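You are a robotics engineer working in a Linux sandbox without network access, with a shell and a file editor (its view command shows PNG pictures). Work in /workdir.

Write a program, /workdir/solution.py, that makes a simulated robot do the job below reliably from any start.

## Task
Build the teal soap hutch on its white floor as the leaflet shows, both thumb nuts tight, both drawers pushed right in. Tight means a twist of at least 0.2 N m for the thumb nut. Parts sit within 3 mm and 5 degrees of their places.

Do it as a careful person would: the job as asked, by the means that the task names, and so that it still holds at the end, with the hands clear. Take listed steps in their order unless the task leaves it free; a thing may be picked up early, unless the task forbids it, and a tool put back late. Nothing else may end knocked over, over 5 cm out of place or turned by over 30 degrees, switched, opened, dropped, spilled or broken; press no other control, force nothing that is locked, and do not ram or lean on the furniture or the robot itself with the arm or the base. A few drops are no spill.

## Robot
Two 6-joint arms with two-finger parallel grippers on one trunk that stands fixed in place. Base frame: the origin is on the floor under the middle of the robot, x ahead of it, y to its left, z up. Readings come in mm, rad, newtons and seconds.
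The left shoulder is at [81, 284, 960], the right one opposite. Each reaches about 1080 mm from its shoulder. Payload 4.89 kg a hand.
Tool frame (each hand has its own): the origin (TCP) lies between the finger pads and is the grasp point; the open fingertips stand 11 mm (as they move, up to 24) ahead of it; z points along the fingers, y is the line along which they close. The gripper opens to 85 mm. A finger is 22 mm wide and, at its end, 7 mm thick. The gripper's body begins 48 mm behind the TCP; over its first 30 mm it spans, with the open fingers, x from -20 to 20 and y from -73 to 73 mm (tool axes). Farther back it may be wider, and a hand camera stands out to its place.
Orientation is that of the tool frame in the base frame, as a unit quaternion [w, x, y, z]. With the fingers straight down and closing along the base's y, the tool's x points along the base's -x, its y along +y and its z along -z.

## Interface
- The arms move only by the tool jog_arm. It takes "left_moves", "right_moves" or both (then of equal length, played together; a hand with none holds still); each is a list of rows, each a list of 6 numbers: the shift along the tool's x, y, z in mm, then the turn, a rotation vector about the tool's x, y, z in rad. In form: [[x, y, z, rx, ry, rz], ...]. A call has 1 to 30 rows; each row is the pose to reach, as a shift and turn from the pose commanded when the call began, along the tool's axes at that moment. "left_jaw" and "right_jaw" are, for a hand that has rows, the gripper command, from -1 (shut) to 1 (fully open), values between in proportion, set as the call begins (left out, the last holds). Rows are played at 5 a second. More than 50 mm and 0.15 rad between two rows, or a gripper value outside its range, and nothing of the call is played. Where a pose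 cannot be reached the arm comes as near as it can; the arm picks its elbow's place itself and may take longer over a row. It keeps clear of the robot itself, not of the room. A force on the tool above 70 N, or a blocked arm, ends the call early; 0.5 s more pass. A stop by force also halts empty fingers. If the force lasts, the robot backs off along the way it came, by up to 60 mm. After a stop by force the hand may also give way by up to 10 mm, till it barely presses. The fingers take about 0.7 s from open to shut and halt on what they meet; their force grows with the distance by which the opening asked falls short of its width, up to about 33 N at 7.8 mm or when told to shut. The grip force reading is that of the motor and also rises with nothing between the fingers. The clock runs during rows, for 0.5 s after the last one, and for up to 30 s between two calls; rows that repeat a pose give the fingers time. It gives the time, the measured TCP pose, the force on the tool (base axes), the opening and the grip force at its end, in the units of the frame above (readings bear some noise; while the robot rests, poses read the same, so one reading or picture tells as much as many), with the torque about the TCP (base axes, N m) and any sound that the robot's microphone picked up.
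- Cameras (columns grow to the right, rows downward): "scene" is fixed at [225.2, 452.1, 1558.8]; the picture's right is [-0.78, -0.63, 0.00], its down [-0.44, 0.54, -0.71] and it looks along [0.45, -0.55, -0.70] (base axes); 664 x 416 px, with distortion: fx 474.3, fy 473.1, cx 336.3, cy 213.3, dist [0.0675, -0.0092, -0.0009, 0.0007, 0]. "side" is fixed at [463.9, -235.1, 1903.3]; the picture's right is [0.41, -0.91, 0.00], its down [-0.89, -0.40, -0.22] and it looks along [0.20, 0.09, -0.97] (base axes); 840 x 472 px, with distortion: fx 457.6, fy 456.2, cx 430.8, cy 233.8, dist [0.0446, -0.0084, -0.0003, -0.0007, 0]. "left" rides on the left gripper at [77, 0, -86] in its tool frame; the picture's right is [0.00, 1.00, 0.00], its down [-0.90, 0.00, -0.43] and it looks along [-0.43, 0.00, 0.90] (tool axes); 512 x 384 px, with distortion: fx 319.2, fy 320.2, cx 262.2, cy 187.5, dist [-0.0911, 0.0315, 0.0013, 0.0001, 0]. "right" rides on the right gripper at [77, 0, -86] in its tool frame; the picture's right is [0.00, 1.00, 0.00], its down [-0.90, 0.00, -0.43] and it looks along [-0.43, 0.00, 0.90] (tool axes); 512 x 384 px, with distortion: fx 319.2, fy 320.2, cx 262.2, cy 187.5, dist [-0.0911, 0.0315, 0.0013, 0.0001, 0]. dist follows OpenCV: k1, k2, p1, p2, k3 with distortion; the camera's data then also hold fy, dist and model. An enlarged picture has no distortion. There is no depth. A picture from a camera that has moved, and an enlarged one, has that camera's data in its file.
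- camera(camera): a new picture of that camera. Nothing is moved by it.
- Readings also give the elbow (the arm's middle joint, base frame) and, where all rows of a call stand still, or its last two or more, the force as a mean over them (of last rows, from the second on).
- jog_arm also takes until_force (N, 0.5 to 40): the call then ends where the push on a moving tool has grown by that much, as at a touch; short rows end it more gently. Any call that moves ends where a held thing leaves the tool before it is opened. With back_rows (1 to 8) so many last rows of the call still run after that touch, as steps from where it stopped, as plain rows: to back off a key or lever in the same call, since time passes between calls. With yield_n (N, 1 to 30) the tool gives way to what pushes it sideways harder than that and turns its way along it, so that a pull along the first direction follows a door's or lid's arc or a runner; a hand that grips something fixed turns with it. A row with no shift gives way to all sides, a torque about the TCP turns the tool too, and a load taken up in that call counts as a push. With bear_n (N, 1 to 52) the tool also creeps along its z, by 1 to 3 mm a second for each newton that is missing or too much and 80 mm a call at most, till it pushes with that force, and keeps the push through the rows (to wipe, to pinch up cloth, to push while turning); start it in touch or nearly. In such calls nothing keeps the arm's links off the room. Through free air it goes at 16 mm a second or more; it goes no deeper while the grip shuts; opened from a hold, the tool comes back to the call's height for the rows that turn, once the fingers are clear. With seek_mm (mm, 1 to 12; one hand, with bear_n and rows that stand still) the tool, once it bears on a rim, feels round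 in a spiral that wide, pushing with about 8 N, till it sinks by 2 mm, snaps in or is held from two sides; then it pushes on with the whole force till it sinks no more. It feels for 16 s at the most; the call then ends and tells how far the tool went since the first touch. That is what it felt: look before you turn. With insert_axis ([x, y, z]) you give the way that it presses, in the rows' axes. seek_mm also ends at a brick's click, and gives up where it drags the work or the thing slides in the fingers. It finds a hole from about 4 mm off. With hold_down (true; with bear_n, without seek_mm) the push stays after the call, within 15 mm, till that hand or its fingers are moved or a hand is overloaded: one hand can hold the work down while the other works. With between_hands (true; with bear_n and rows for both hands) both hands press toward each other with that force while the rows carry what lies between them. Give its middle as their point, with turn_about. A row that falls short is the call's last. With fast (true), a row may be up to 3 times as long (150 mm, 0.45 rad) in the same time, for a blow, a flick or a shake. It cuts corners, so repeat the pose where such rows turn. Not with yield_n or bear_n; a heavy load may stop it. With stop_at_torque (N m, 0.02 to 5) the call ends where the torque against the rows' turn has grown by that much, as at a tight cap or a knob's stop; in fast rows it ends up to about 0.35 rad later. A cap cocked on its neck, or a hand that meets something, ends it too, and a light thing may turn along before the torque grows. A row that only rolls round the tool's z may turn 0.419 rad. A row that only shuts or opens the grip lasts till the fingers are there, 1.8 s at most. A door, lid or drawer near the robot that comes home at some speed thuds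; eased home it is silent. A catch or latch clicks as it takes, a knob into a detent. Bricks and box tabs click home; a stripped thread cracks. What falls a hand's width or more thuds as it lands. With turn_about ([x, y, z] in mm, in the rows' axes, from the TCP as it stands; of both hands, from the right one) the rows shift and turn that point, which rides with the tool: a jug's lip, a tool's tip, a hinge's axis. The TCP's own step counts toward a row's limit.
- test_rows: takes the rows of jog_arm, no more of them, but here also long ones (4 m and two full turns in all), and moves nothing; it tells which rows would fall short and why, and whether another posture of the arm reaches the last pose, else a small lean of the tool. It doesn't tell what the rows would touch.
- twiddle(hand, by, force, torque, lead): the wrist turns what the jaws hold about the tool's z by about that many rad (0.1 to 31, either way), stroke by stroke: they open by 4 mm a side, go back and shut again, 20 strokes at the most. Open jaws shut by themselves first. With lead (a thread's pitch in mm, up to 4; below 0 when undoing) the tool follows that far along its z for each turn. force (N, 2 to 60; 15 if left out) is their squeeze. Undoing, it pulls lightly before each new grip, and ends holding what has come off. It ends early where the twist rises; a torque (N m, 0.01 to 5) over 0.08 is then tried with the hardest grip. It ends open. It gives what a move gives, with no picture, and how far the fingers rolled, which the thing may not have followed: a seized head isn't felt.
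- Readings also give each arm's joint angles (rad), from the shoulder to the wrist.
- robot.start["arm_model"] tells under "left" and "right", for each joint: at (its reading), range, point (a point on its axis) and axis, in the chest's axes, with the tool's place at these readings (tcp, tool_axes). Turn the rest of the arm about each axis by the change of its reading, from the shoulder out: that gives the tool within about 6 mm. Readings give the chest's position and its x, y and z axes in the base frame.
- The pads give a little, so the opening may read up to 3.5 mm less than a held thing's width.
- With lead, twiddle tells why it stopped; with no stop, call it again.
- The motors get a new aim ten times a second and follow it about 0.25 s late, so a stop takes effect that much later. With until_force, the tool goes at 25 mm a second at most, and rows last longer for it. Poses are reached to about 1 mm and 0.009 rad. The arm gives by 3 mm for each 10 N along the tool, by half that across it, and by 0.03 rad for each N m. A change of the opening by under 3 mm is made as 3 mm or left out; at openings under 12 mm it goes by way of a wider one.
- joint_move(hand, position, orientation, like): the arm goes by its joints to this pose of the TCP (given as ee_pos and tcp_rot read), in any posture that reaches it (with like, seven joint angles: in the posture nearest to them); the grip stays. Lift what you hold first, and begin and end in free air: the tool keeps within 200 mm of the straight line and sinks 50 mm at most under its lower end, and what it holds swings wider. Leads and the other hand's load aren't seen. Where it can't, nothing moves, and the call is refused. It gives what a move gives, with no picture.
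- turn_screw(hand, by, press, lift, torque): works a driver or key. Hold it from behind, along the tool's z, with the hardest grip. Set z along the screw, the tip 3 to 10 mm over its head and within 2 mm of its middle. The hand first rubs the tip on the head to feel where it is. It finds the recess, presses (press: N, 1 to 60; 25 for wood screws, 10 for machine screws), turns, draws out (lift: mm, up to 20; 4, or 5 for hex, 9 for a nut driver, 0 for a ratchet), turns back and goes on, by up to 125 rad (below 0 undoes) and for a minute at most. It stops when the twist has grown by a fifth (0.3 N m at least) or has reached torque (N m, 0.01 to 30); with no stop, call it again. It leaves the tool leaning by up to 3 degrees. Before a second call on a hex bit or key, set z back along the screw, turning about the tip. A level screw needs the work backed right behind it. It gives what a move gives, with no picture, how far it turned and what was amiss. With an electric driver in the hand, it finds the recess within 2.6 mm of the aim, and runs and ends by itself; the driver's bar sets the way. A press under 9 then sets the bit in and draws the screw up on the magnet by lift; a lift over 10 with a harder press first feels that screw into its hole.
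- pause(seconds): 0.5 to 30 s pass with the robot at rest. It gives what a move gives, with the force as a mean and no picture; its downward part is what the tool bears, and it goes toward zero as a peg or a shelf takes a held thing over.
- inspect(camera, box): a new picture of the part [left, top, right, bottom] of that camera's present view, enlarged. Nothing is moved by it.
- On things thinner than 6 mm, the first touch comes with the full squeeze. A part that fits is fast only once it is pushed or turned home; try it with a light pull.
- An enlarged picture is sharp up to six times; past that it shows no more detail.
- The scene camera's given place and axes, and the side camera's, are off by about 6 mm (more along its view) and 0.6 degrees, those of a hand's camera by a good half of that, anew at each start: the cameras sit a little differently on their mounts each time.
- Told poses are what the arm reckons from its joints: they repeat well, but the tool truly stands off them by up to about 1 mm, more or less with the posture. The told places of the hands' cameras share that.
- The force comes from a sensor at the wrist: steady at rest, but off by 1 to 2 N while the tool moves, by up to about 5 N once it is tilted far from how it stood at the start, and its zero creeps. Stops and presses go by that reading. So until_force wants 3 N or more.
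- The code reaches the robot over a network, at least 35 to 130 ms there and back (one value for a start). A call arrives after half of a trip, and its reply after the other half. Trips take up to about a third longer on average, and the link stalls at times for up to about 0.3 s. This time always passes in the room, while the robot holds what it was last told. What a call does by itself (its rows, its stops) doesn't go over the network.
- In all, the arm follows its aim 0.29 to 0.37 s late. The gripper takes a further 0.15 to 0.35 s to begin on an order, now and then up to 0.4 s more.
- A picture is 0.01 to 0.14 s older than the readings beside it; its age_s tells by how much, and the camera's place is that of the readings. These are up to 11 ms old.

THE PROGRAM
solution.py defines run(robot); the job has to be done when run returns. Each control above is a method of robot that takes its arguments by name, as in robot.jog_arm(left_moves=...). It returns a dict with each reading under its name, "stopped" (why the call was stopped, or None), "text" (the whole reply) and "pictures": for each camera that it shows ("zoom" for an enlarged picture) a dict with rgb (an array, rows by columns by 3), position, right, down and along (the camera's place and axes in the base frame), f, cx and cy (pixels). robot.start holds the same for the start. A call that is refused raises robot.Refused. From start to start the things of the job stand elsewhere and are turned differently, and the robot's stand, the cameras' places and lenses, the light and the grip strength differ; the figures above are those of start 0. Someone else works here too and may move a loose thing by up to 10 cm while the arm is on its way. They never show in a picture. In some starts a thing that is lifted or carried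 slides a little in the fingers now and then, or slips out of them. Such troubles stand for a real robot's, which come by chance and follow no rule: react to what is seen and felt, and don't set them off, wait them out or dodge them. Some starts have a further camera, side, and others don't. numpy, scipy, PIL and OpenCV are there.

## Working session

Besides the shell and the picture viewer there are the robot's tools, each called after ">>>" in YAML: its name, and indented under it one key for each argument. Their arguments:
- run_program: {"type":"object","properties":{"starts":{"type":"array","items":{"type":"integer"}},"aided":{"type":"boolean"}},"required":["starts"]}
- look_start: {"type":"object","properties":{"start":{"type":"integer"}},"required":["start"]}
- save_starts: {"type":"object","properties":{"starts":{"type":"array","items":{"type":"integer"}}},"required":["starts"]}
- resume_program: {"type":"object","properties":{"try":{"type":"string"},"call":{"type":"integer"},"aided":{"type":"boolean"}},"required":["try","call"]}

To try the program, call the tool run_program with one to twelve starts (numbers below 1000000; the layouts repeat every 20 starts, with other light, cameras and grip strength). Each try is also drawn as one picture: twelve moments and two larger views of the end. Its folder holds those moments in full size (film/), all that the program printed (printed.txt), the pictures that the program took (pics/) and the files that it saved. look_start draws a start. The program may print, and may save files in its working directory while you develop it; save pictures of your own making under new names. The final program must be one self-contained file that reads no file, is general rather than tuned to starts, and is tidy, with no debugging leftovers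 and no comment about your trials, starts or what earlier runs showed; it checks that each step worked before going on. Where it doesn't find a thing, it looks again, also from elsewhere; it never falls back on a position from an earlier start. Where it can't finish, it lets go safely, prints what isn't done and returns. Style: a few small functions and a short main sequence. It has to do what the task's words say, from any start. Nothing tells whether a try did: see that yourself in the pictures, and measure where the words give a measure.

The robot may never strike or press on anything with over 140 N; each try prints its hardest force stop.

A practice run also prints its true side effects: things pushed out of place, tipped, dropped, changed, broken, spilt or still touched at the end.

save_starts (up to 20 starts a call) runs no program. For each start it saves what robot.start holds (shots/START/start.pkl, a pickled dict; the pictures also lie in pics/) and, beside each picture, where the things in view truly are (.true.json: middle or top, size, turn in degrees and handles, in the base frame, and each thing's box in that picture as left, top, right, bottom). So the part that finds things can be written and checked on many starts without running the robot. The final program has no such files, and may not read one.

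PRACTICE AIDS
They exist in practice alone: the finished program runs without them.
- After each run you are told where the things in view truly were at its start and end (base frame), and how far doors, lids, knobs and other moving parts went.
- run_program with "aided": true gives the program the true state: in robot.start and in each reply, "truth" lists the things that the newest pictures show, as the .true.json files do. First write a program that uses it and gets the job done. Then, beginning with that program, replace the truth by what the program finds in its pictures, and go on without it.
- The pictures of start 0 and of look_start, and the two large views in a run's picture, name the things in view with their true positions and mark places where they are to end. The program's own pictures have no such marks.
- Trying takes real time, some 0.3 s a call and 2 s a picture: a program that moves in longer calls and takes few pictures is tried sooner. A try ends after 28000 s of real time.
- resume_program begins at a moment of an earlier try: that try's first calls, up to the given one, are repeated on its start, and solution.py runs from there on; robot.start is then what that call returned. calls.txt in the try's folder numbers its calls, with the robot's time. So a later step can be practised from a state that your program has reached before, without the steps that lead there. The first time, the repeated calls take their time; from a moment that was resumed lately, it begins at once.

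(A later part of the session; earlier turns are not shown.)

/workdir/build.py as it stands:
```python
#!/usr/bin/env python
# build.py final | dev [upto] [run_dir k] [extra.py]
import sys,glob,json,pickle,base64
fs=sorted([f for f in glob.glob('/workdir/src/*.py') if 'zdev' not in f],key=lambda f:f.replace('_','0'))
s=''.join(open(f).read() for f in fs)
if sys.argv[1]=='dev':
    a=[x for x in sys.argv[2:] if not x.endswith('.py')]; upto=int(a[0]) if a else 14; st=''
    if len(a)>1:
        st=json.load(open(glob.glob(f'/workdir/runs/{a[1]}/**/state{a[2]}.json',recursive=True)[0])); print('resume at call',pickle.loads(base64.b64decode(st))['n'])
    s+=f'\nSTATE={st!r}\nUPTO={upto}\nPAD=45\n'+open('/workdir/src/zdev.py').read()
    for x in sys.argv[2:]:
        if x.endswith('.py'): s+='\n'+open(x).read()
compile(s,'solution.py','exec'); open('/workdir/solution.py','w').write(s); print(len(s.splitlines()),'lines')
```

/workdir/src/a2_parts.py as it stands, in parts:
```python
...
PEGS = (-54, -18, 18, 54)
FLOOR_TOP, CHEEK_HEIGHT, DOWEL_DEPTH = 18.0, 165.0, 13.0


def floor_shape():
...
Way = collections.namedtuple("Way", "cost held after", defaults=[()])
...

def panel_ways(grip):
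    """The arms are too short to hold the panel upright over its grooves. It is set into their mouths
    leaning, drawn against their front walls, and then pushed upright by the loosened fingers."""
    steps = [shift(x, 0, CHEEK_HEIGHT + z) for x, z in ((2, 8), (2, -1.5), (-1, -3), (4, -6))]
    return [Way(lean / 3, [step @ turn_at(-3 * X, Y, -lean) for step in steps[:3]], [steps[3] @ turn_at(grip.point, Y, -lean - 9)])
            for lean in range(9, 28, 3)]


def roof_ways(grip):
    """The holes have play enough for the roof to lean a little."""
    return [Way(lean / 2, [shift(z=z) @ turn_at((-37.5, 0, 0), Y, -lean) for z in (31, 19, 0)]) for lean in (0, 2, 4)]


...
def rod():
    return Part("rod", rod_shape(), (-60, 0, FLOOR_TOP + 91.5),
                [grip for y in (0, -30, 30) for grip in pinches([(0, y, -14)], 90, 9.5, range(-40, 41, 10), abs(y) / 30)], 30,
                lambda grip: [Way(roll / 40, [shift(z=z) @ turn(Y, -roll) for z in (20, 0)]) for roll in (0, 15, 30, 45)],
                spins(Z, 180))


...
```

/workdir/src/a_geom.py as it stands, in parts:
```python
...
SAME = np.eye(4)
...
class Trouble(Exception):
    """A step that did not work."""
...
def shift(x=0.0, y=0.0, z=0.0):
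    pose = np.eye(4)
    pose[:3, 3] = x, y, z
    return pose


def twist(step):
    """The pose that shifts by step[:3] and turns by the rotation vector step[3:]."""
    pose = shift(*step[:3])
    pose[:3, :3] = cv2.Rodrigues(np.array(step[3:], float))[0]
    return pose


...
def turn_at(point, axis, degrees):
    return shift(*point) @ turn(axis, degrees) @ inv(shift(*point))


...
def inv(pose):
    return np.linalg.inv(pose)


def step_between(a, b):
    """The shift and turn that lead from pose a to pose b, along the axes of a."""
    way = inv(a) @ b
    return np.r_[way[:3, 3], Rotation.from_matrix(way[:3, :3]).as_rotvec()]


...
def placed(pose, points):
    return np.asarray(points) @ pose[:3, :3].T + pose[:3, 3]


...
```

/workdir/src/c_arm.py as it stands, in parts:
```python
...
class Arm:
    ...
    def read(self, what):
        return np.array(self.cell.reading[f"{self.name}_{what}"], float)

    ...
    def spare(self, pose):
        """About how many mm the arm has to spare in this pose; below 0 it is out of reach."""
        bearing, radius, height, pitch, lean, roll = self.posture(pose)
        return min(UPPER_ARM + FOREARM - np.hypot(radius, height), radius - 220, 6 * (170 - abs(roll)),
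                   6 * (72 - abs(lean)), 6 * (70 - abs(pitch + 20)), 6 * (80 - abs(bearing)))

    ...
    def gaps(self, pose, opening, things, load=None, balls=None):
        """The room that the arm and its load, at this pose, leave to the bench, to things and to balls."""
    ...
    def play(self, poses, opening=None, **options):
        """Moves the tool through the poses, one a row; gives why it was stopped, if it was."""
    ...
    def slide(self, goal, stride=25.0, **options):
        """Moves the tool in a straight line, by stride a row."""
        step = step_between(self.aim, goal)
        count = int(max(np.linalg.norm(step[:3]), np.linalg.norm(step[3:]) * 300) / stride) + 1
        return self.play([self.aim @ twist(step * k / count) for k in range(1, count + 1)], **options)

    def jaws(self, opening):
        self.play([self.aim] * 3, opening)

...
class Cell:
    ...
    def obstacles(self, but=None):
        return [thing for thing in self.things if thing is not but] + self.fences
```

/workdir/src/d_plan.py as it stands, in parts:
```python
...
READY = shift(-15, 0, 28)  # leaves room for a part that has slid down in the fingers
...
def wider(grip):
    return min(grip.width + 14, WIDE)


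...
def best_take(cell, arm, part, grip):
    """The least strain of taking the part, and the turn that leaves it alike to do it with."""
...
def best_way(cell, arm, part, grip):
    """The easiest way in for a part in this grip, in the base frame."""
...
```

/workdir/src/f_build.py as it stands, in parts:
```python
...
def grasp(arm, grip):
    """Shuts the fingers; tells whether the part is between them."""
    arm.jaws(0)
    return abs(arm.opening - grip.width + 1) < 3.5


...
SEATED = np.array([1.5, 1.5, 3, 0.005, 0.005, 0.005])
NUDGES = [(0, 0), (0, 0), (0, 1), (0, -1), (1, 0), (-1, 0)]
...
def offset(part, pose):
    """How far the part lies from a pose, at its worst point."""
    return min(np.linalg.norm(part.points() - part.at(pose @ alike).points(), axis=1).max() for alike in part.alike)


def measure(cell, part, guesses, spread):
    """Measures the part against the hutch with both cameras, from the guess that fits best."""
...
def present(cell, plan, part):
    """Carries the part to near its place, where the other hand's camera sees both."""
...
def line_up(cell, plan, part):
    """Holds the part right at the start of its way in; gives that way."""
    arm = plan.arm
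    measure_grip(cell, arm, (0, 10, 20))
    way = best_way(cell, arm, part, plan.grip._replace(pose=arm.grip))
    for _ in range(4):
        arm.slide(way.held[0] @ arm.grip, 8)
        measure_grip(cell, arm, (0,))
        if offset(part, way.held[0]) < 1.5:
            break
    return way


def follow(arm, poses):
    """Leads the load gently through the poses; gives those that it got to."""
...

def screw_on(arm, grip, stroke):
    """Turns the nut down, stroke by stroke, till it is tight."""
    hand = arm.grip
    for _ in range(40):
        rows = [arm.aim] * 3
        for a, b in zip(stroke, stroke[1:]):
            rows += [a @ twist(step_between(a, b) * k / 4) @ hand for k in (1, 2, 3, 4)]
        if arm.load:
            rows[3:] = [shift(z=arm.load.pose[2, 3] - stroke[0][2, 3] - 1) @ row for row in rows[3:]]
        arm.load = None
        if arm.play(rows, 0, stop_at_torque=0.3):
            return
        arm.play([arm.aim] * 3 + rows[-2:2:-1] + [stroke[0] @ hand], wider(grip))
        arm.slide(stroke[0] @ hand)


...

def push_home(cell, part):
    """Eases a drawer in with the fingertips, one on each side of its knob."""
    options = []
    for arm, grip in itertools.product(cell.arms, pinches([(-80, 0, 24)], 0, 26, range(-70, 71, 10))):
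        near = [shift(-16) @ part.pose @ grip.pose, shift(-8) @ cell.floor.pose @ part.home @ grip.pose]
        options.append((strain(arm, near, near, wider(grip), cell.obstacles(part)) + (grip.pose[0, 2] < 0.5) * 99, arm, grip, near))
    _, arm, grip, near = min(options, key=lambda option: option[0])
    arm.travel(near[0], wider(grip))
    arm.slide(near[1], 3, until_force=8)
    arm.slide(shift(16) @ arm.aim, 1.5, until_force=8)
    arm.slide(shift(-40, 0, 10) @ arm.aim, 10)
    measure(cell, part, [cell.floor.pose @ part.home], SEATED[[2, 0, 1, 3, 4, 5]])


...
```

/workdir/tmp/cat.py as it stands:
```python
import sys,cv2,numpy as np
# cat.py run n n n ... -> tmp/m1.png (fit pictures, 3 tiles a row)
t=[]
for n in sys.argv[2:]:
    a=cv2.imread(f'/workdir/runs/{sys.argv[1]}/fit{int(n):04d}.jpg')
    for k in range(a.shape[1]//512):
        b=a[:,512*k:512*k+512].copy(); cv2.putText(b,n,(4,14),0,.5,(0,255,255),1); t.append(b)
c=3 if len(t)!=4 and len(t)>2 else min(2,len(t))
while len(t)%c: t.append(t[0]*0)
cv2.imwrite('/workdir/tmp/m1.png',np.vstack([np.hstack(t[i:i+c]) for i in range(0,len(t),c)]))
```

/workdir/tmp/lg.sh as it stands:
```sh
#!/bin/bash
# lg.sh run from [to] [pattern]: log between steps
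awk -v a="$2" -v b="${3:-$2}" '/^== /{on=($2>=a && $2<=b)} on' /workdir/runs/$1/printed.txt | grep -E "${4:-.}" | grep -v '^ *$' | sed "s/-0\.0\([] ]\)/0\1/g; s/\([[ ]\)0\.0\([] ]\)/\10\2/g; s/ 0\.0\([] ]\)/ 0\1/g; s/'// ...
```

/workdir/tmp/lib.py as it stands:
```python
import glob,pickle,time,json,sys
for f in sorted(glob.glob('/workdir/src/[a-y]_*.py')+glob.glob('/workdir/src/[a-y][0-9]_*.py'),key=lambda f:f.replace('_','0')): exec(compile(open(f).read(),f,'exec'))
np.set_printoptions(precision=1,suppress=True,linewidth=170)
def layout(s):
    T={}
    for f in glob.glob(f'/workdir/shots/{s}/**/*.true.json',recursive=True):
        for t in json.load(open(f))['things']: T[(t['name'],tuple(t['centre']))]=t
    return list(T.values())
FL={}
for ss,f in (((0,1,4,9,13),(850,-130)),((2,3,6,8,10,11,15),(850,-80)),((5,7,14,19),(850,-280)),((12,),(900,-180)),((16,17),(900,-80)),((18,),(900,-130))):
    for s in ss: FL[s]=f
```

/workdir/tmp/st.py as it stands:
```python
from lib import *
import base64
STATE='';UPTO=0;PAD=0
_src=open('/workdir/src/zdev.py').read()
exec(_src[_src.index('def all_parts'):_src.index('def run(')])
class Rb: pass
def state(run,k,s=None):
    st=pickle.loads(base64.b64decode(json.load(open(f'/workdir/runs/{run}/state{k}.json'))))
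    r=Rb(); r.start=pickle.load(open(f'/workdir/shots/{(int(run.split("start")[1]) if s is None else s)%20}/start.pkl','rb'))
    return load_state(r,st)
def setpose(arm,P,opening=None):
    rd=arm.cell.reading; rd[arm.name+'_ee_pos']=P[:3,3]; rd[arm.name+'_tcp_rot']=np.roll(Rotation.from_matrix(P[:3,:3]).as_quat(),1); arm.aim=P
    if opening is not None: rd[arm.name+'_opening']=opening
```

```bash
cd /workdir && W=230 tmp/lg.sh 016_start0 6 6; ls runs/016_start0 | tr '\n' ' '
```

```text
== 6 back panel from call 152
 plan back panel: left cost 11.0 pt [0 -20 126] tilt 40 lean 21 4.4s
  #153 t295 l n14 [85.2 278.0 -23.2 -0.2 -19.7 0] {jaw: -0.53} -> [764.2 284.4 950.8] F[0.5 0.2 3.1] T[-0.03 0.31 -0.02] o20.5 g0  
  fit#154 back panel 0.97 moved[-0.1 -1.2 0.1 0.1 0.1 -0.2] anch [] cams [0.02 0.00]
  #155 t296 l n1 [-0.9 0.2 22.6 0.2 0 0.1]  -> [779.5 284.7 934.2] F[0.3 0.4 3.8] T[-0.05 0.34 -0.07] o20.5 g0  
  #156 t299 l n10 [0 0 48.0 0 0 0] {until_force: 8} -> [810.2 284.3 896.8] F[0.6 0.6 3.4] T[-0.08 0.32 -0.05] o20.5 g0  
  #157 t300 l n3 [0 0 0 0 0 0] {jaw: -1.0} -> [810.2 284.7 896.8] F[0.7 0.5 3.4] T[0.05 0.32 0.02] o5.9 g32  
  #158 t302 l n5 [-28.9 0 -34.5 0 0 0]  -> [809.9 284.3 942.0] F[0.5 0.1 0.9] T[0.03 0.27 -0.04] o5.9 g32  
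  #159 t306 r n17 [64.4 421.6 -221.3 42.8 27.8 80.6]  -> [429.2 -468.8 1160.0] F[0.6 0.5 0] T[-0.08 0.08 0.00] o85.0 g0  
  #160 t312 l n24 [-138.1 -387.5 -92.3 44.6 -16.4 78.7]  -> [856.4 -102.6 1101.5] F[0.8 1.6 -1.2] T[-0.07 0.10 -0.14] o5.9 g32  
  #161 t317 r n20 [-98.7 439.1 23.2 7.1 -35.3 13.4] {jaw: 1.0} -> [531.8 -30.0 1154.2] F[0.6 -0.5 -0.1] T[0.08 0.08 0.09] o85.0 g0  
  fit#163 back panel 0.79 moved[1.1 -2.0 0.4 0 0 0] anch [0.95 0.00 0.00 0.00 0.00 0.91 0.85] cams [1.22 0.15] [0.85 0.10]
  fit#163 back panel 0.80 moved[-1.6 -2.2 10.1 0 -0.1 0] anch [0.95 0.00 0.00 0.00 0.00 0.91 0.84] cams [1.19 0.14] [1.20 0.10]
  fit#163 back panel 0.37 moved[0.1 -1.9 5.1 0.1 0 0.1] anch [0.95 0.00 0.00 0.00 0.00 0.86 0.84] cams [1.13 0.15] [0.97 0.10]
  #164 t320 l n5 [18.8 -2.8 25.8 -2.3 0.1 1.9]  -> [864.8 -104.7 1070.7] F[1.0 1.9 -0.7] T[-0.08 0.16 -0.17] o5.9 g32  
  fit#166 back panel 0.77 moved[0.4 0.2 0.2 0 -0.1 0.1] anch [0.97 0.00 0.00 0.00 0.00 0.89 0.82] cams [1.38 0.18] [1.06 0.10]
  #167 t321 l n1 [0.2 0.1 0 -0.1 0 0.1] {until_force: 7} -> [864.7 -104.7 1070.7] F[1.3 2.0 -1.0] T[-0.11 0.19 -0.20] o5.9 g32  
  #168 t323 l n8 [5.6 -3.9 6.6 0 0 0] {until_force: 7} -> [865.0 -104.8 1061.3] F[0.5 1.9 -0.9] T[-0.07 0.08 -0.12] o5.9 g32  
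  #169 t325 l n3 [0.1 -3.4 0.1 0 0 0] {until_force: 7} -> [862.5 -104.8 1060.3] F[2.3 1.6 -0.9] T[-0.11 -0.01 -0.15] o5.9 g32  
  #170 t326 l n3 [0 0 0 0 0 0] {jaw: -0.53} -> [862.5 -104.8 1060.3] F[0.6 1.8 0.1] T[-0.15 0.09 -0.14] o20.0 g1  
  #171 t331 l n18 [10.9 50.4 13.0 -6.9 0 5.8] {until_force: 6} -> [913.9 -104.7 1064.5] F[-2.4 1.6 0.4] T[-0.17 0.70 -0.21] o21.6 g18  
  #172 t333 l n5 [0 0 -40.0 0 0 0]  -> [898.8 -79.0 1090.7] F[2.1 1.8 2.4] T[-0.04 0.10 -0.09] o20.5 g1 stopped in row 5 (left: the held thing left the tool; the commanded p 
  fit#174 back panel 0.21 moved[1.8 0 8.6 0 0 0] anch [0.87 0.00 0.00 0.00 0.00 0.23 0.13] cams [0.68 0.06] [0.74 0.10]
  fit#174 back panel 0.29 moved[-1.3 0 4.6 -0.1 0 -0.1] anch [0.73 0.00 0.00 0.00 0.00 0.23 0.15] cams [0.61 0.05] [0.97 0.10]
FAILED #174   File "solution.py", line 1236, in run
    build_in(cell, parts[k])
    ~~~~~~~~^^^^^^^^^^^^^^^^
  File "solution.py", line 1139, in build_in
    raise Trouble(f"the {part.name} is not in its place")
<run_path>.Trouble: the back panel is not in its place
 real 76s
calls.txt film film.png fit0154.jpg fit0163.jpg fit0166.jpg fit0174.jpg pics printed.txt solution.py state6.json 
```

View /workdir/runs/016_start0/film.png

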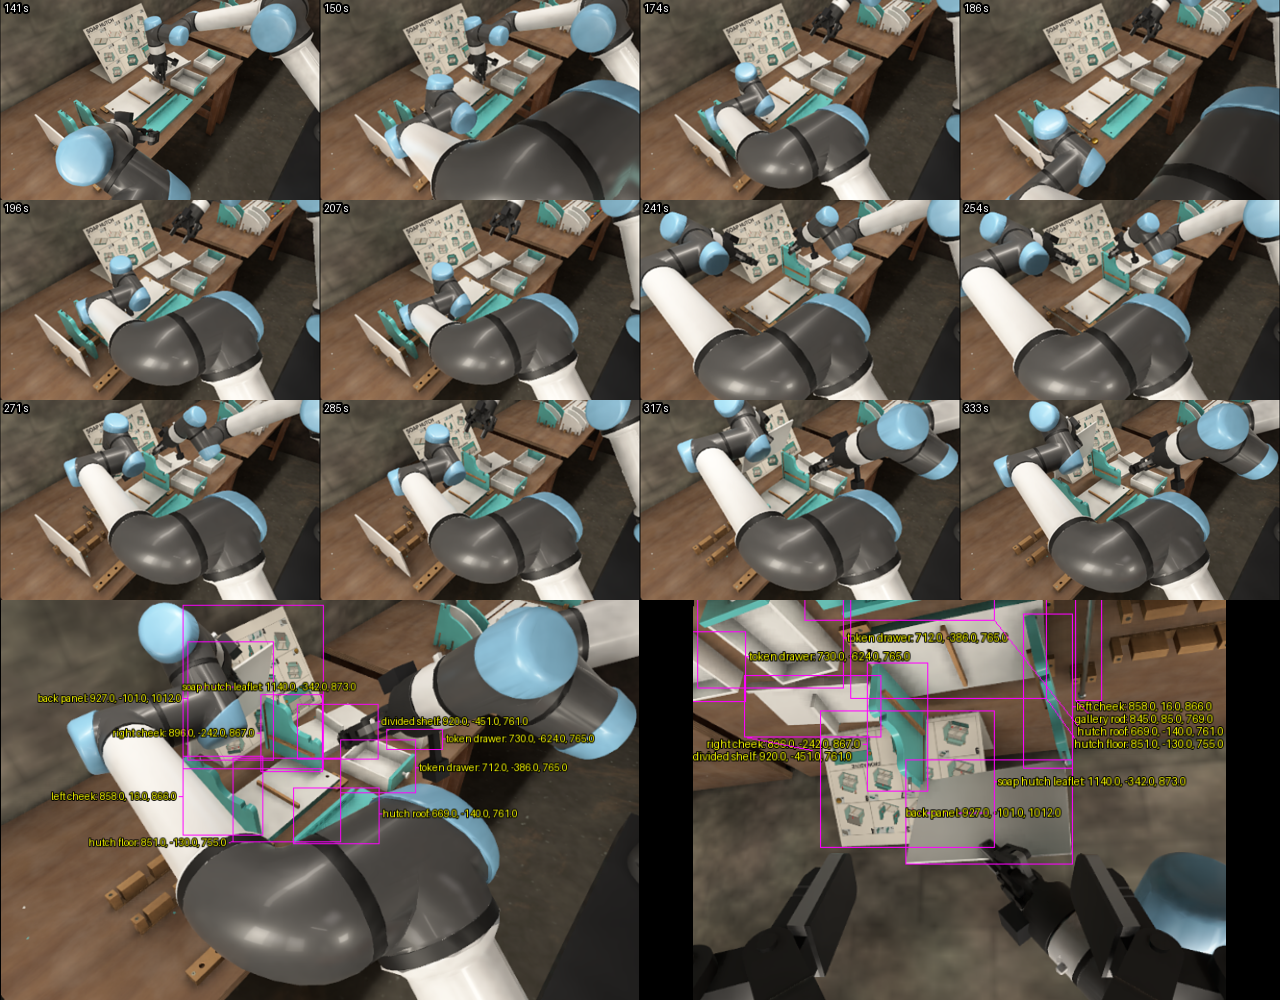

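```bash
cd /workdir && python - <<'E'
p='src/a2_parts.py'; s=open(p).read()
a=s.index('def panel_ways'); b=s.index('def roof_ways')
s=s[:a]+'''def panel_ways(grip):
    """The arms are too short to hold the panel upright over its grooves. It is set into their mouths
    leaning, drawn against their front walls, and then pushed upright by the loosened fingers."""
    steps = [shift(x, 0, CHEEK_HEIGHT + z) for x, z in ((2, 8), (2, -1.5), (-1, -3.5), (0, -3))]
    return [Way(lean / 3, [step @ turn_at(-3 * X, Y, -lean) for step in steps[:3]],
                [steps[3] @ turn_at(grip.point, Y, -lean - 15) @ shift((LOOSE - grip.width) / 2)]) for lean in range(9, 28, 3)]


'''+s[b:]
s=s.replace('FLOOR_TOP, CHEEK_HEIGHT, DOWEL_DEPTH = 18.0, 165.0, 13.0\n','FLOOR_TOP, CHEEK_HEIGHT, DOWEL_DEPTH = 18.0, 165.0, 13.0\nLOOSE = 38.0  # the opening at which the back panel can swing upright between leaning fingers\n')
open(p,'w').write(s)
p='src/f_build.py'; s=open(p).read()
a=s.index('def screw_on'); b=s.index('def push_home')
s=s[:a]+'''def stand_up(cell, plan, way):
    """Pushes the leaning panel upright, so that it slides down its grooves; if it stays up, holds it again."""
    arm, part, leaning = plan.arm, plan.arm.load, plan.arm.aim
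    home, arm.load = cell.floor.pose @ part.home, None
    arm.jaws(LOOSE)
    arm.slide(way.after[0] @ arm.grip, 3, until_force=5)
    measure(cell, part, [home, home @ shift(z=CHEEK_HEIGHT)], SEATED)
    if offset(part, home) < 50:
        return True
    arm.slide(leaning, 3, until_force=5)
    if not grasp(arm, plan.grip):
        raise Trouble("the back panel is stuck in its grooves")
    arm.load, part.pose = part, arm.pose @ inv(arm.grip)
    return False


def screw_on(cell, plan, way):
    """Turns the nut down, stroke by stroke, till it is tight."""
    arm, part = plan.arm, plan.arm.load
    arm.slide(shift(z=-6) @ arm.aim, 1, until_force=4)
    stroke = [a @ twist(step_between(a, b) * k / 4) @ arm.grip for a, b in zip(way.after, way.after[1:]) for k in range(4)]
    rise, arm.load = shift(z=part.pose[2, 3] - way.after[0][2, 3] - 1), None
    for _ in range(40):
        if arm.play([arm.aim] * 3 + [rise @ pose for pose in stroke], 0, stop_at_torque=0.3):
            break
        arm.play([arm.aim] * 3 + stroke[::-1], wider(plan.grip))
        rise = SAME
    arm.jaws(wider(plan.grip))
    part.pose = way.after[0]
    return True


def set_down(cell, plan, way):
    arm = plan.arm
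    arm.slide(shift(z=-3) @ arm.aim, 1, until_force=4)
    arm.load = None
    arm.jaws(wider(plan.grip))
    return True


def put_in(cell, plan, part):
    arm, finish = plan.arm, {"back panel": stand_up, "thumb nut": screw_on}.get(part.name, set_down)
    present(cell, plan, part)
    for nudge in NUDGES:
        way = line_up(cell, plan, part)
        reached = follow(arm, [shift(*nudge) @ pose for pose in way.held])
        if len(reached) == len(way.held) and finish(cell, plan, way):
            arm.slide(arm.aim @ shift(z=-40), 5, until_force=5)
            measure(cell, part, [part.pose], SEATED)
            return
        for pose in [*reached[::-1], READY @ way.held[0]]:
            arm.slide(pose @ arm.grip, 8)
    raise Trouble(f"the {part.name} does not go in")


'''+s[b:]
s=s.replace('''    way = best_way(cell, arm, part, plan.grip._replace(pose=arm.grip))
''','''    point = placed(arm.grip @ inv(plan.grip.pose), plan.grip.point)
    way = best_way(cell, arm, part, plan.grip._replace(pose=arm.grip, point=point))
''')
open(p,'w').write(s)
E
cd tmp && (ONLY="back panel" python feas.py 0 2 & ONLY="back panel" python feas.py 12 16 18; wait); cd ..; python build.py dev 14 014_start0 6
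```

```text
12 (900, -180)
   back panel: right cost 14.5 pt [  0. -60. 126.] tilt 50 lean 15 spare 34/45 roll -28/106 end 162 3.0s
16 (900, -80)
   back panel: left cost 12.9 pt [  0. -20. 126.] tilt 40 lean 27 spare 257/27 roll -3/-76 end 163 2.8s
18 (900, -130)
   back panel: left cost 16.7 pt [  0. -40. 126.] tilt 40 lean 27 spare 268/15 roll 0/-74 end 163 2.0s
0 (850, -130)
   back panel: left cost 10.7 pt [  0. -20. 126.] tilt 40 lean 21 spare 296/36 roll 0/-71 end 163 4.5s
2 (850, -80)
   back panel: left cost 9.0 pt [  0. -20. 126.] tilt 40 lean 18 spare 286/50 roll -4/-75 end 162 5.1s
resume at call 152
1249 lines
```

>>> resume_program:
  try: "014_start0"
  call: 152

```text
start 0: the program ran to its end; ended at 383 s after 50 calls; force stops 0; side effects: none; picture: runs/017_start0/film.png
truly, at the start (base frame, mm): hutch dowel middle [650.0, 279.0, 762.0], turned -90.0 degrees; hutch dowel middle [650.0, 243.0, 762.0], turned -90.0 degrees; hutch dowel middle [650.0, 207.0, 762.0], turned -90.0 degrees; hutch dowel middle [650.0, 171.0, 762.0], turned -90.0 degrees; left cheek middle [830.0, 216.0, 840.0], turned -90.0 degrees; right cheek middle [830.0, 154.0, 840.0], turned -90.0 degrees; back panel middle [835.0, 285.0, 826.0], turned 0.0 degrees; divided shelf middle [920.0, -451.0, 761.0], turned -101.0 degrees; token drawer middle [712.0, -386.0, 765.0], turned -87.0 degrees; token drawer middle [730.0, -624.0, 765.0], turned -2.0 degrees; gallery rod middle [845.0, 85.0, 769.0], turned 0.0 degrees; hutch roof middle [669.0, -140.0, 761.0], turned -91.0 degrees; thumb nut middle [684.0, 69.0, 748.0], turned -171.0 degrees; thumb nut middle [703.0, 151.0, 748.0], turned 168.0 degrees
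truly, at the end (base frame, mm): left cheek middle [851.0, 1.0, 853.0], turned -90.0 degrees; right cheek middle [851.0, -261.0, 853.0], turned -90.0 degrees; back panel middle [925.0, -129.0, 839.0], turned -90.0 degrees; divided shelf middle [844.0, -130.0, 839.0], turned -90.0 degrees; token drawer middle [712.0, -386.0, 765.0], turned -87.0 degrees; token drawer middle [730.0, -624.0, 765.0], turned -2.0 degrees; gallery rod middle [845.0, 85.0, 769.0], turned 0.0 degrees; hutch roof middle [669.0, -140.0, 761.0], turned -91.0 degrees; thumb nut middle [684.0, 69.0, 748.0], turned -171.0 degrees; thumb nut middle [703.0, 151.0, 748.0], turned 168.0 degrees; hutch floor middle [850.0, -130.0, 755.0], turned -90.0 degrees; soap hutch leaflet middle [1140.0, -342.0, 873.0], turned -90.0 degrees
                                                                                                                                                                                                                                                                                                                                                                                                                                                                                                                                                                                                                                                                                                                                                                                                                                                                                                                                                                                                                                                                                                                                                                                                                                                                                                                                                                                                                                                                                                                                                                                                                                                      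                                                                                                                                                                                                                                                                                                                                                                                                                                                                                                                                                                                   
6 back pane #152 [0.0 -0.0 0.0] | 7 shelf #176 [1.2 -0.1 -0.4] | FAILED #202   File "solution.py", line 1142, in build_in
    put_in(cell, take(cell, part), part)
                 ~~~~^^^^^^^^^^^^
  File "solution.py", line 984, in take
    raise Trouble(f"no hand gets at the {part.name}")
<run_path>.Trouble: no hand gets at the rod
 real 186s
```

```bash
cd /workdir && W=200 tmp/lg.sh 017_start0 6 8 | tail -42; cd tmp; cat > t1.py <<'E'
from st import *
c,parts=state('017_start0',8)
p=parts[8]; print(p.pose)
for a in c.arms:
  for g in p.grips[:18:2]:
    pose=p.pose@g.pose
    print(a.name,round(g.cost,1),round(a.spare(pose)),a.gaps(pose,wider(g),c.obstacles()),round(best_take(c,a,p,g)[0],1),round(best_way(c,a,p,g).cost,1))
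E
python t1.py
```

```text
  #169 t325 l n4 [0.4 -3.6 0.5 0 0 0] {until_force: 7} -> [862.1 -104.0 1061.8] F[2.1 1.4 -0.1] T[-0.08 -0.10 -0.11] o5.9 g32  
  #170 t327 l n3 [0 0 0 0 0 0] {jaw: -0.11} -> [861.1 -104.8 1061.7] F[0.8 2.3 0.1] T[-0.20 0.12 -0.20] o38.1 g0  
  #171 t333 l n27 [4.9 61.9 5.6 -11.4 0 9.7] {until_force: 5} -> [921.0 -104.4 1079.8] F[0.9 1.8 1.1] T[-0.04 0.14 -0.19] o38.1 g0  
  fit#173 back panel 0.94 moved[-0.4 0 0.2 0.1 -0.1 0.1] anch [0.91 0.00 0.00 0.00 0.00 0.93 0.91] cams [1.96 0.19] [1.52 0.10]
  fit#173 back panel 0.44 moved[-0.7 0 -3.1 0 0 0] anch [0.57 0.00 0.00 0.00 0.00 0.86 0.91] cams [1.98 0.18] [1.57 0.10]
  #174 t336 l n8 [0 0 -40.0 0 0 0] {until_force: 5} -> [902.0 -78.9 1103.3] F[1.7 1.9 0.4] T[-0.11 0.14 -0.28] o38.1 g0  
  fit#176 back panel 0.97 moved[0.2 0 0 0.1 0 0] anch [0.96 0.00 0.00 0.00 0.00 0.94 0.93] cams [2.26 0.21] [1.40 0.17]
== 7 shelf from call 176
 plan shelf: right cost 1.2 pt [0 0 13] tilt 10 lean 0 0.1s
  #177 t343 r n25 [-110.1 -303.8 552.2 -1.9 35.5 -3.4] {jaw: -0.46} -> [907.7 -446.6 845.5] F[0.4 0.4 0.3] T[-0.06 0.08 0.03] o23.1 g0  
  fit#178 shelf 0.96 moved[0.6 -0.3 0 0 0 0.1] anch [] cams [0.00 0.00]
  #179 t344 r n1 [-0.6 -0.4 21.8 0 -0.1 -0.1]  -> [911.4 -447.2 825.1] F[-0.2 0.4 0.2] T[-0.07 -0.01 0.02] o23.1 g0  
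  #180 t346 r n10 [0 0 48.0 0 0 0] {until_force: 8} -> [920.2 -449.0 777.5] F[-0.3 0.6 -0.2] T[-0.09 -0.04 0.03] o23.1 g0  
  #181 t348 r n3 [0 0 0 0 0 0] {jaw: -1.0} -> [920.3 -448.9 777.4] F[-0.2 0.5 -0.7] T[-0.08 -0.13 -0.01] o8.8 g32  
  #182 t349 r n4 [-5.2 0 -29.5 0 0 0]  -> [919.9 -449.0 807.3] F[0.3 0.2 -3.4] T[-0.02 0.03 0.02] o8.8 g33  
  #183 t356 r n29 [294.3 265.4 -133.1 -1.9 0.1 -11.0]  -> [663.7 -128.4 887.3] F[0.3 0.2 -2.2] T[-0.03 0.07 0.03] o8.8 g33  
  #184 t358 l n8 [90.4 -134.7 -166.3 31.1 6.6 -23.5] {jaw: 1.0} -> [755.1 98.2 1072.4] F[0.8 0.9 -1.0] T[-0.17 0.09 -0.05] o85.0 g0  
  fit#186 shelf 0.95 moved[0 0.9 -0.4 0 -0.2 0] anch [0.98 0.00 0.00 0.00 0.00 0.85 0.52 0.17] cams [1.49 0.15] [1.02 0.09]
  fit#186 shelf 0.95 moved[-0.1 0.8 9.5 0 -0.2 0] anch [0.98 0.00 0.00 0.00 0.00 0.84 0.56 0.17] cams [1.47 0.15] [1.10 0.09]
  fit#186 shelf 0.95 moved[-0.1 0.8 19.4 0 -0.2 0] anch [0.98 0.00 0.00 0.00 0.00 0.84 0.56 0.17] cams [1.47 0.15] [1.17 0.09]
  #187 t361 r n4 [-10.3 -1.0 29.7 0 0.2 0]  -> [679.8 -129.5 860.2] F[0.1 0.2 -2.3] T[-0.03 0.03 0.02] o8.8 g33  
  fit#189 shelf 0.96 moved[-0.5 1.0 0.1 0 0 0.1] anch [0.99 0.00 0.00 0.00 0.00 0.78 0.79 0.17] cams [3.19 0.17] [0.96 0.03]
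  #190 t363 r n1 [-0.4 -1.0 0.2 0 0 0.1]  -> [680.3 -130.2 859.2] F[0.1 0.2 -1.8] T[-0.02 0.03 0.03] o8.8 g33  
  fit#192 shelf 0.96 moved[0.2 0.1 0.5 0 -0.1 0] anch [0.99 0.00 0.00 0.00 0.00 0.80 0.81 0.17] cams [3.26 0.15] [0.87 0.03]
  #193 t364 r n1 [0.2 -0.1 0.4 0 0.1 0] {until_force: 7} -> [680.2 -130.1 859.2] F[0.4 0.1 -2.1] T[-0.02 0.06 0.03] o8.8 g33  
  #194 t367 r n11 [-15.8 0 2.7 0 0 0] {until_force: 7} -> [695.5 -130.1 859.3] F[0.1 0.2 -2.6] T[-0.02 0.00 0.01] o8.8 g32  
  #195 t373 r n28 [-135.1 0.1 23.0 0 0 0] {until_force: 7} -> [832.3 -130.4 859.7] F[0 0.7 -2.1] T[-0.12 -0.01 0.02] o8.8 g33  
  #196 t376 r n9 [-9.9 0 1.7 0 0 0] {until_force: 7} -> [842.8 -130.6 859.7] F[-0.1 -0.1 -2.1] T[0.01 0.01 0.02] o8.8 g33  
  #197 t377 r n4 [0.7 0 3.9 0 0 0] {until_force: 7} -> [843.5 -130.6 855.4] F[-0.6 0.1 -1.9] T[0.00 -0.06 0.03] o8.8 g32  
  #198 t378 r n3 [0.5 0 3.0 0 0 0] {until_force: 4} -> [843.2 -130.1 855.2] F[0.3 -0.3 -1.9] T[0.03 0.07 0.02] o8.8 g33 stopped in row 3 (righ): the force on the tool changed by as much as  
  #199 t380 r n3 [0 0 0 0 0 0] {jaw: -0.46} -> [843.2 -130.1 855.2] F[0.1 -0.4 0.7] T[0.08 0.08 0.04] o23.1 g0  
  #200 t383 r n9 [0 0 -40.0 0 0 0] {until_force: 5} -> [835.9 -129.8 894.3] F[0.4 -0.1 -0.4] T[0.03 0.06 0.01] o23.5 g0  
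  fit#202 shelf 0.93 moved[0.4 -0.7 -0.3 -0.1 0.1 -0.1] anch [0.99 0.00 0.00 0.00 0.00 0.70 0.86 0.95] cams [2.93 0.13] [0.68 0.04]
== 8 rod from call 202
 plan rod: None 2.2s
6 back pane #152 [0 0 0] | 7 shelf #176 [1.2 -0.1 -0.4] | FAILED #202   File "solution.py", line 1142, in build_in
    put_in(cell, take(cell, part), part)
                 ~~~~^^^^^^^^^^^^
  File "solution.py", line 984, in take
    raise Trouble(f"no hand gets at the {part.name}")
<run_path>.Trouble: no hand gets at the rod
 real 186s
[[  0.   -1.    0.  844.6]
 [  1.    0.    0.   86. ]
 [ -0.    0.    1.  769.1]
 [  0.    0.    0.    1. ]]
left 1.0 19 [ 15.4  32.9  58.8  29.9   7.8  23.9   7.2 103.2  37.7  34.4   3.5  59.6] 8.3 inf
left 0.2 27 [13.8 39.1 53.  39.7  7.6 27.   7.2 47.8 57.5 10.3] 5.3 inf
left 0.0 23 [15.5 39.5 44.1 46.9  7.4 62.5 30.5  7.2 48.1 65.1 11. ] 1.5 inf
left 0.2 -15 [13.8 39.  36.7 55.2  7.2 37.  26.9  7.2 47.1 52.2 10.3] 1.2 inf
left 1.0 -104 [ 15.4  32.7  29.   62.2   7.1  20.8  23.7   7.2 -19.5  48.2  24.2   3.5  59.4] 1.7 inf
left 0.6 -60 [14.4 36.1 32.6 60.   7.2 28.2 24.3  7.2 21.2 47.3 54.5  7.1 64.6] 5.8 inf
left 0.1 29 [14.1 39.3 40.5 50.8  7.3 47.9 29.2  7.2 47.6 64.4 11. ] 5.7 inf
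left 0.1 112 [14.1 39.4 48.3 43.6  7.5 29.2  7.2 49.1 61.3 11. ] 1.3 inf
left 0.6 178 [14.4 36.2 57.8 35.5  7.7 24.5  7.2 59.9 59.9 43.2 38.6  7.  64.3] 1.3 inf
right 1.0 82 [ 15.4  32.9  58.8  29.9   7.8  23.9   7.2 103.2  37.7  34.4   3.5  59.6] 1.8 inf
right 0.2 59 [13.8 39.1 53.  39.7  7.6 27.   7.2 47.8 57.5 10.3] 1.6 inf
right 0.0 -9 [15.5 39.5 44.1 46.9  7.4 62.5 30.5  7.2 48.1 65.1 11. ] inf inf
right 0.2 -89 [ 13.8  39.   36.7  55.2 132.8   7.2  37.   26.9   7.2  47.1  52.2  10.3] 1.6 inf
right 1.0 -172 [ 15.4  32.7  29.   62.2  99.3   7.1  20.8  23.7   7.2 -19.5  48.2  24.2   3.5  59.4] 1.7 inf
right 0.6 -131 [ 14.4  36.1  32.6  60.  116.2   7.2  28.2  24.3   7.2  21.2  47.3  54.5   7.1  64.6] 1.3 inf
right 0.1 -48 [ 14.1  39.3  40.5  50.8 148.9   7.3  47.9  29.2   7.2  47.6  64.4  11. ] 5.4 inf
right 0.1 27 [14.1 39.4 48.3 43.6  7.5 29.2  7.2 49.1 61.3 11. ] 5.4 inf
right 0.6 85 [14.4 36.2 57.8 35.5  7.7 24.5  7.2 59.9 59.9 43.2 38.6  7.  64.3] 1.3 inf
```

```bash
cd /workdir && sed -i 's/pinches(\[(0, y, -14)\], 90, 9.5/pinches([(0, y, -9)], 90, 9.5/' src/a2_parts.py && python build.py dev 14 017_start0 8
```

```text
resume at call 202
1249 lines
```

>>> resume_program:
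  try: "017_start0"
  call: 202

```text
start 0: the program ran to its end; ended at 441 s after 32 calls; force stops 0; side effects: none; picture: runs/018_start0/film.png
truly, at the start (base frame, mm): hutch dowel middle [650.0, 279.0, 762.0], turned -90.0 degrees; hutch dowel middle [650.0, 243.0, 762.0], turned -90.0 degrees; hutch dowel middle [650.0, 207.0, 762.0], turned -90.0 degrees; hutch dowel middle [650.0, 171.0, 762.0], turned -90.0 degrees; left cheek middle [830.0, 216.0, 840.0], turned -90.0 degrees; right cheek middle [830.0, 154.0, 840.0], turned -90.0 degrees; back panel middle [835.0, 285.0, 826.0], turned 0.0 degrees; divided shelf middle [920.0, -451.0, 761.0], turned -101.0 degrees; token drawer middle [712.0, -386.0, 765.0], turned -87.0 degrees; token drawer middle [730.0, -624.0, 765.0], turned -2.0 degrees; gallery rod middle [845.0, 85.0, 769.0], turned 0.0 degrees; hutch roof middle [669.0, -140.0, 761.0], turned -91.0 degrees; thumb nut middle [684.0, 69.0, 748.0], turned -171.0 degrees; thumb nut middle [703.0, 151.0, 748.0], turned 168.0 degrees
truly, at the end (base frame, mm): left cheek middle [850.0, 1.0, 853.0], turned -90.0 degrees; right cheek middle [850.0, -261.0, 853.0], turned -90.0 degrees; back panel middle [924.0, -131.0, 839.0], turned -90.0 degrees; divided shelf middle [843.0, -131.0, 839.0], turned -90.0 degrees; token drawer middle [712.0, -386.0, 765.0], turned -87.0 degrees; token drawer middle [730.0, -624.0, 765.0], turned -2.0 degrees; gallery rod middle [719.0, -130.0, 748.0], turned 90.0 degrees; hutch roof middle [668.0, -140.0, 761.0], turned -90.0 degrees; thumb nut middle [684.0, 69.0, 748.0], turned -171.0 degrees; thumb nut middle [703.0, 151.0, 748.0], turned 168.0 degrees; hutch floor middle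 [850.0, -130.0, 755.0], turned -90.0 degrees; soap hutch leaflet middle [1140.0, -342.0, 873.0], turned -90.0 degrees
                                                                                                                                                                                                                                                                                                                                                                                                                                                                                                                                                                                                                                                                                                                                                                                                                                                                                                                                                                                                                                                                                                                                                                                                                                                                                                                                                                                                                                                                                                                                                                                                                                                                                                                                                                                                                                                                                                                                                                                                                                                                                                                                                                                                                                                                                                                    
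FAILED #234   File "solution.py", line 1244, in run
    build_in(cell, parts[k])
    ~~~~~~~~^^^^^^^^^^^^^^^^
  File "solution.py", line 1147, in build_in
    raise Trouble(f"the {part.name} is not in its place")
<run_path>.Trouble: the rod is not in its place
 real 81s
```

```bash
cd /workdir && W=200 tmp/lg.sh 018_start0 8 8; python tmp/cat.py 018_start0 $(ls runs/018_start0 | grep -o 'fit0[0-9]*' | sed 's/fit0*//' | head -3)
```

```text
== 8 rod from call 202
 plan rod: right cost 3.1 pt [0 -30 -9] tilt 20 lean 0 1.7s
  #203 t390 l n18 [260.5 -327.6 -275.9 -33.6 18.3 -84.4]  -> [429.3 469.5 1160.5] F[0.8 -0.3 0.7] T[0.06 0.13 0.01] o85.0 g0  
  #204 t397 r n30 [12.5 185.3 -145.4 11.5 -2.1 -154.1] {jaw: -0.45} -> [798.9 54.8 1036.2] F[0.3 0.3 -0.1] T[-0.04 0.07 0.02] o23.5 g0  
  #205 t400 r n11 [-76.7 1.2 172.6 0.7 1.4 -25.6] {jaw: -0.45} -> [786.9 86.3 850.5] F[0 0.1 -0.2] T[0.01 0.03 0.03] o23.5 g0  
  fit#206 rod 0.93 moved[0.1 0.3 -0.1 0 0 0.3] anch [] cams [0.01 0.00]
  #207 t401 r n1 [0.1 0.2 22.0 0.1 0.1 -0.1]  -> [794.7 86.0 830.5] F[0.3 0.6 -0.2] T[-0.06 0.05 0.01] o23.5 g0  
  #208 t403 r n10 [0 0 48.0 0 0 0] {until_force: 8} -> [810.6 85.9 785.4] F[-0.3 0 0] T[0.01 -0.03 0.02] o23.1 g0  
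  #209 t405 r n3 [0 0 0 0 0 0] {jaw: -1.0} -> [810.6 85.7 785.3] F[-0.5 -0.4 -0.1] T[-0.03 -0.15 0.01] o9.7 g33  
  #210 t406 r n3 [10.3 0 -28.2 0 0 0]  -> [810.7 85.9 815.0] F[0.4 0.1 -0.9] T[-0.01 0.12 0.03] o9.7 g33  
  #211 t413 r n30 [14.2 162.4 -314.6 -11.4 -15.3 137.6]  -> [718.7 -76.9 1115.8] F[0.8 0.6 -1.5] T[-0.05 0.10 0.04] o9.7 g33  
  #212 t420 r n30 [53.9 -105.4 193.7 -10.2 14.7 133.5]  -> [775.9 -163.0 913.4] F[0.7 0.2 -0.7] T[-0.02 0.11 0.09] o9.7 g33  
  #213 t426 l n27 [-62.6 -598.0 134.3 0 -35.4 0] {jaw: 1.0} -> [515.3 -127.8 1038.7] F[0.8 0.5 3.4] T[-0.03 0.41 -0.08] o85.0 g0  
  fit#215 rod 0.68 moved[0.4 0.5 -3.5 0.1 0 0.3] anch [0.87 0.00 0.00 0.00 0.00 0.78 0.85 0.88 0.93] cams [1.13 0.11] [0.96 0.06]
  fit#215 rod 0.63 moved[0.7 2.3 5.9 -1.3 0 -0.1] anch [0.87 0.00 0.00 0.00 0.00 0.79 0.84 0.91 0.91] cams [1.14 0.11] [0.94 0.07]
  fit#215 rod 0.64 moved[0.7 1.6 14.9 -0.9 0 -0.1] anch [0.87 0.00 0.00 0.00 0.00 0.78 0.84 0.89 0.91] cams [1.16 0.11] [0.95 0.07]
  #216 t428 r n4 [-8.7 14.4 22.6 -0.2 -0.2 0.3]  -> [775.9 -163.0 913.5] F[0.1 -0.2 -0.6] T[0.01 0.02 0.07] o9.7 g33  right hand out of reach, approached as far as the arm can: row 1 (row 1: the arm w
  fit#218 rod 0.70 moved[0.6 0.4 -0.3 -0.1 0 -0.3] anch [0.87 0.00 0.00 0.00 0.00 0.78 0.82 0.59 0.94] cams [1.22 0.09] [0.94 0.10]
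  #219 t430 r n1 [-0.3 -0.4 -0.3 0.1 0.1 -0.3]  -> [775.0 -163.7 913.1] F[0.9 0.1 -0.9] T[0.00 0.13 0.09] o9.7 g32  
  fit#221 rod 0.70 moved[0.2 0.2 0.4 0 0 -0.3] anch [0.86 0.00 0.00 0.00 0.00 0.80 0.83 0.85 0.89] cams [1.21 0.09] [1.11 0.07]
  #222 t431 r n1 [-0.3 0 0.3 0.1 0 -0.2]  -> [775.0 -163.6 912.9] F[0.5 0.8 -1.0] T[-0.10 0.09 0.06] o9.7 g33  
  fit#224 rod 0.67 moved[0.3 0.3 0.1 0.2 0 0.2] anch [0.86 0.00 0.00 0.00 0.00 0.81 0.84 0.88 0.90] cams [1.18 0.10] [1.25 0.04]
  #225 t433 r n1 [-0.2 -0.4 -0.1 -0.1 -0.2 0.2]  -> [775.0 -163.6 912.9] F[0.4 0.6 -0.8] T[-0.08 0.08 0.06] o9.7 g33  
  fit#227 rod 0.73 moved[-1.0 -0.6 0.4 0.1 0 0.1] anch [0.86 0.00 0.00 0.00 0.00 0.77 0.82 0.79 0.87] cams [1.31 0.08] [1.57 0.06]
  #228 t434 r n1 [0.4 1.0 0.5 0 -0.1 0.1] {until_force: 7} -> [775.0 -163.6 912.9] F[0.2 0.8 -0.9] T[-0.09 0.04 0.05] o9.7 g33  
  #229 t435 r n5 [-6.8 0 18.8 0 0 0] {until_force: 7} -> [775.0 -163.6 912.9] F[0.6 0.8 -0.8] T[-0.11 0.10 0.06] o9.7 g32  right hand out of reach, approached as far as the arm can: row 1 (row 1: the 
  #230 t437 r n4 [-1.0 0 2.8 0 0 0] {until_force: 4} -> [775.0 -163.6 912.9] F[0.5 0.9 -0.7] T[-0.13 0.08 0.06] o9.7 g33  
  #231 t438 r n3 [0 0 0 0 0 0] {jaw: -0.45} -> [775.0 -163.6 912.9] F[0.4 0.4 -0.2] T[0.00 0.06 0.07] o24.0 g0  heard: thud
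  #232 t441 r n9 [0 0 -40.0 0 0 0] {until_force: 5} -> [775.9 -177.3 950.3] F[1.0 0.2 -0.9] T[0.03 0.15 0.09] o24.0 g0  
  fit#234 rod 0.48 moved[-0.1 -2.3 -0.2 -0.1 0 -0.6] anch [0.86 0.00 0.00 0.00 0.00 0.77 0.84 0.91 0.97] cams [1.24 0.08] [1.11 0.09]
FAILED #234   File "solution.py", line 1244, in run
    build_in(cell, parts[k])
    ~~~~~~~~^^^^^^^^^^^^^^^^
  File "solution.py", line 1147, in build_in
    raise Trouble(f"the {part.name} is not in its place")
<run_path>.Trouble: the rod is not in its place
 real 81s
```

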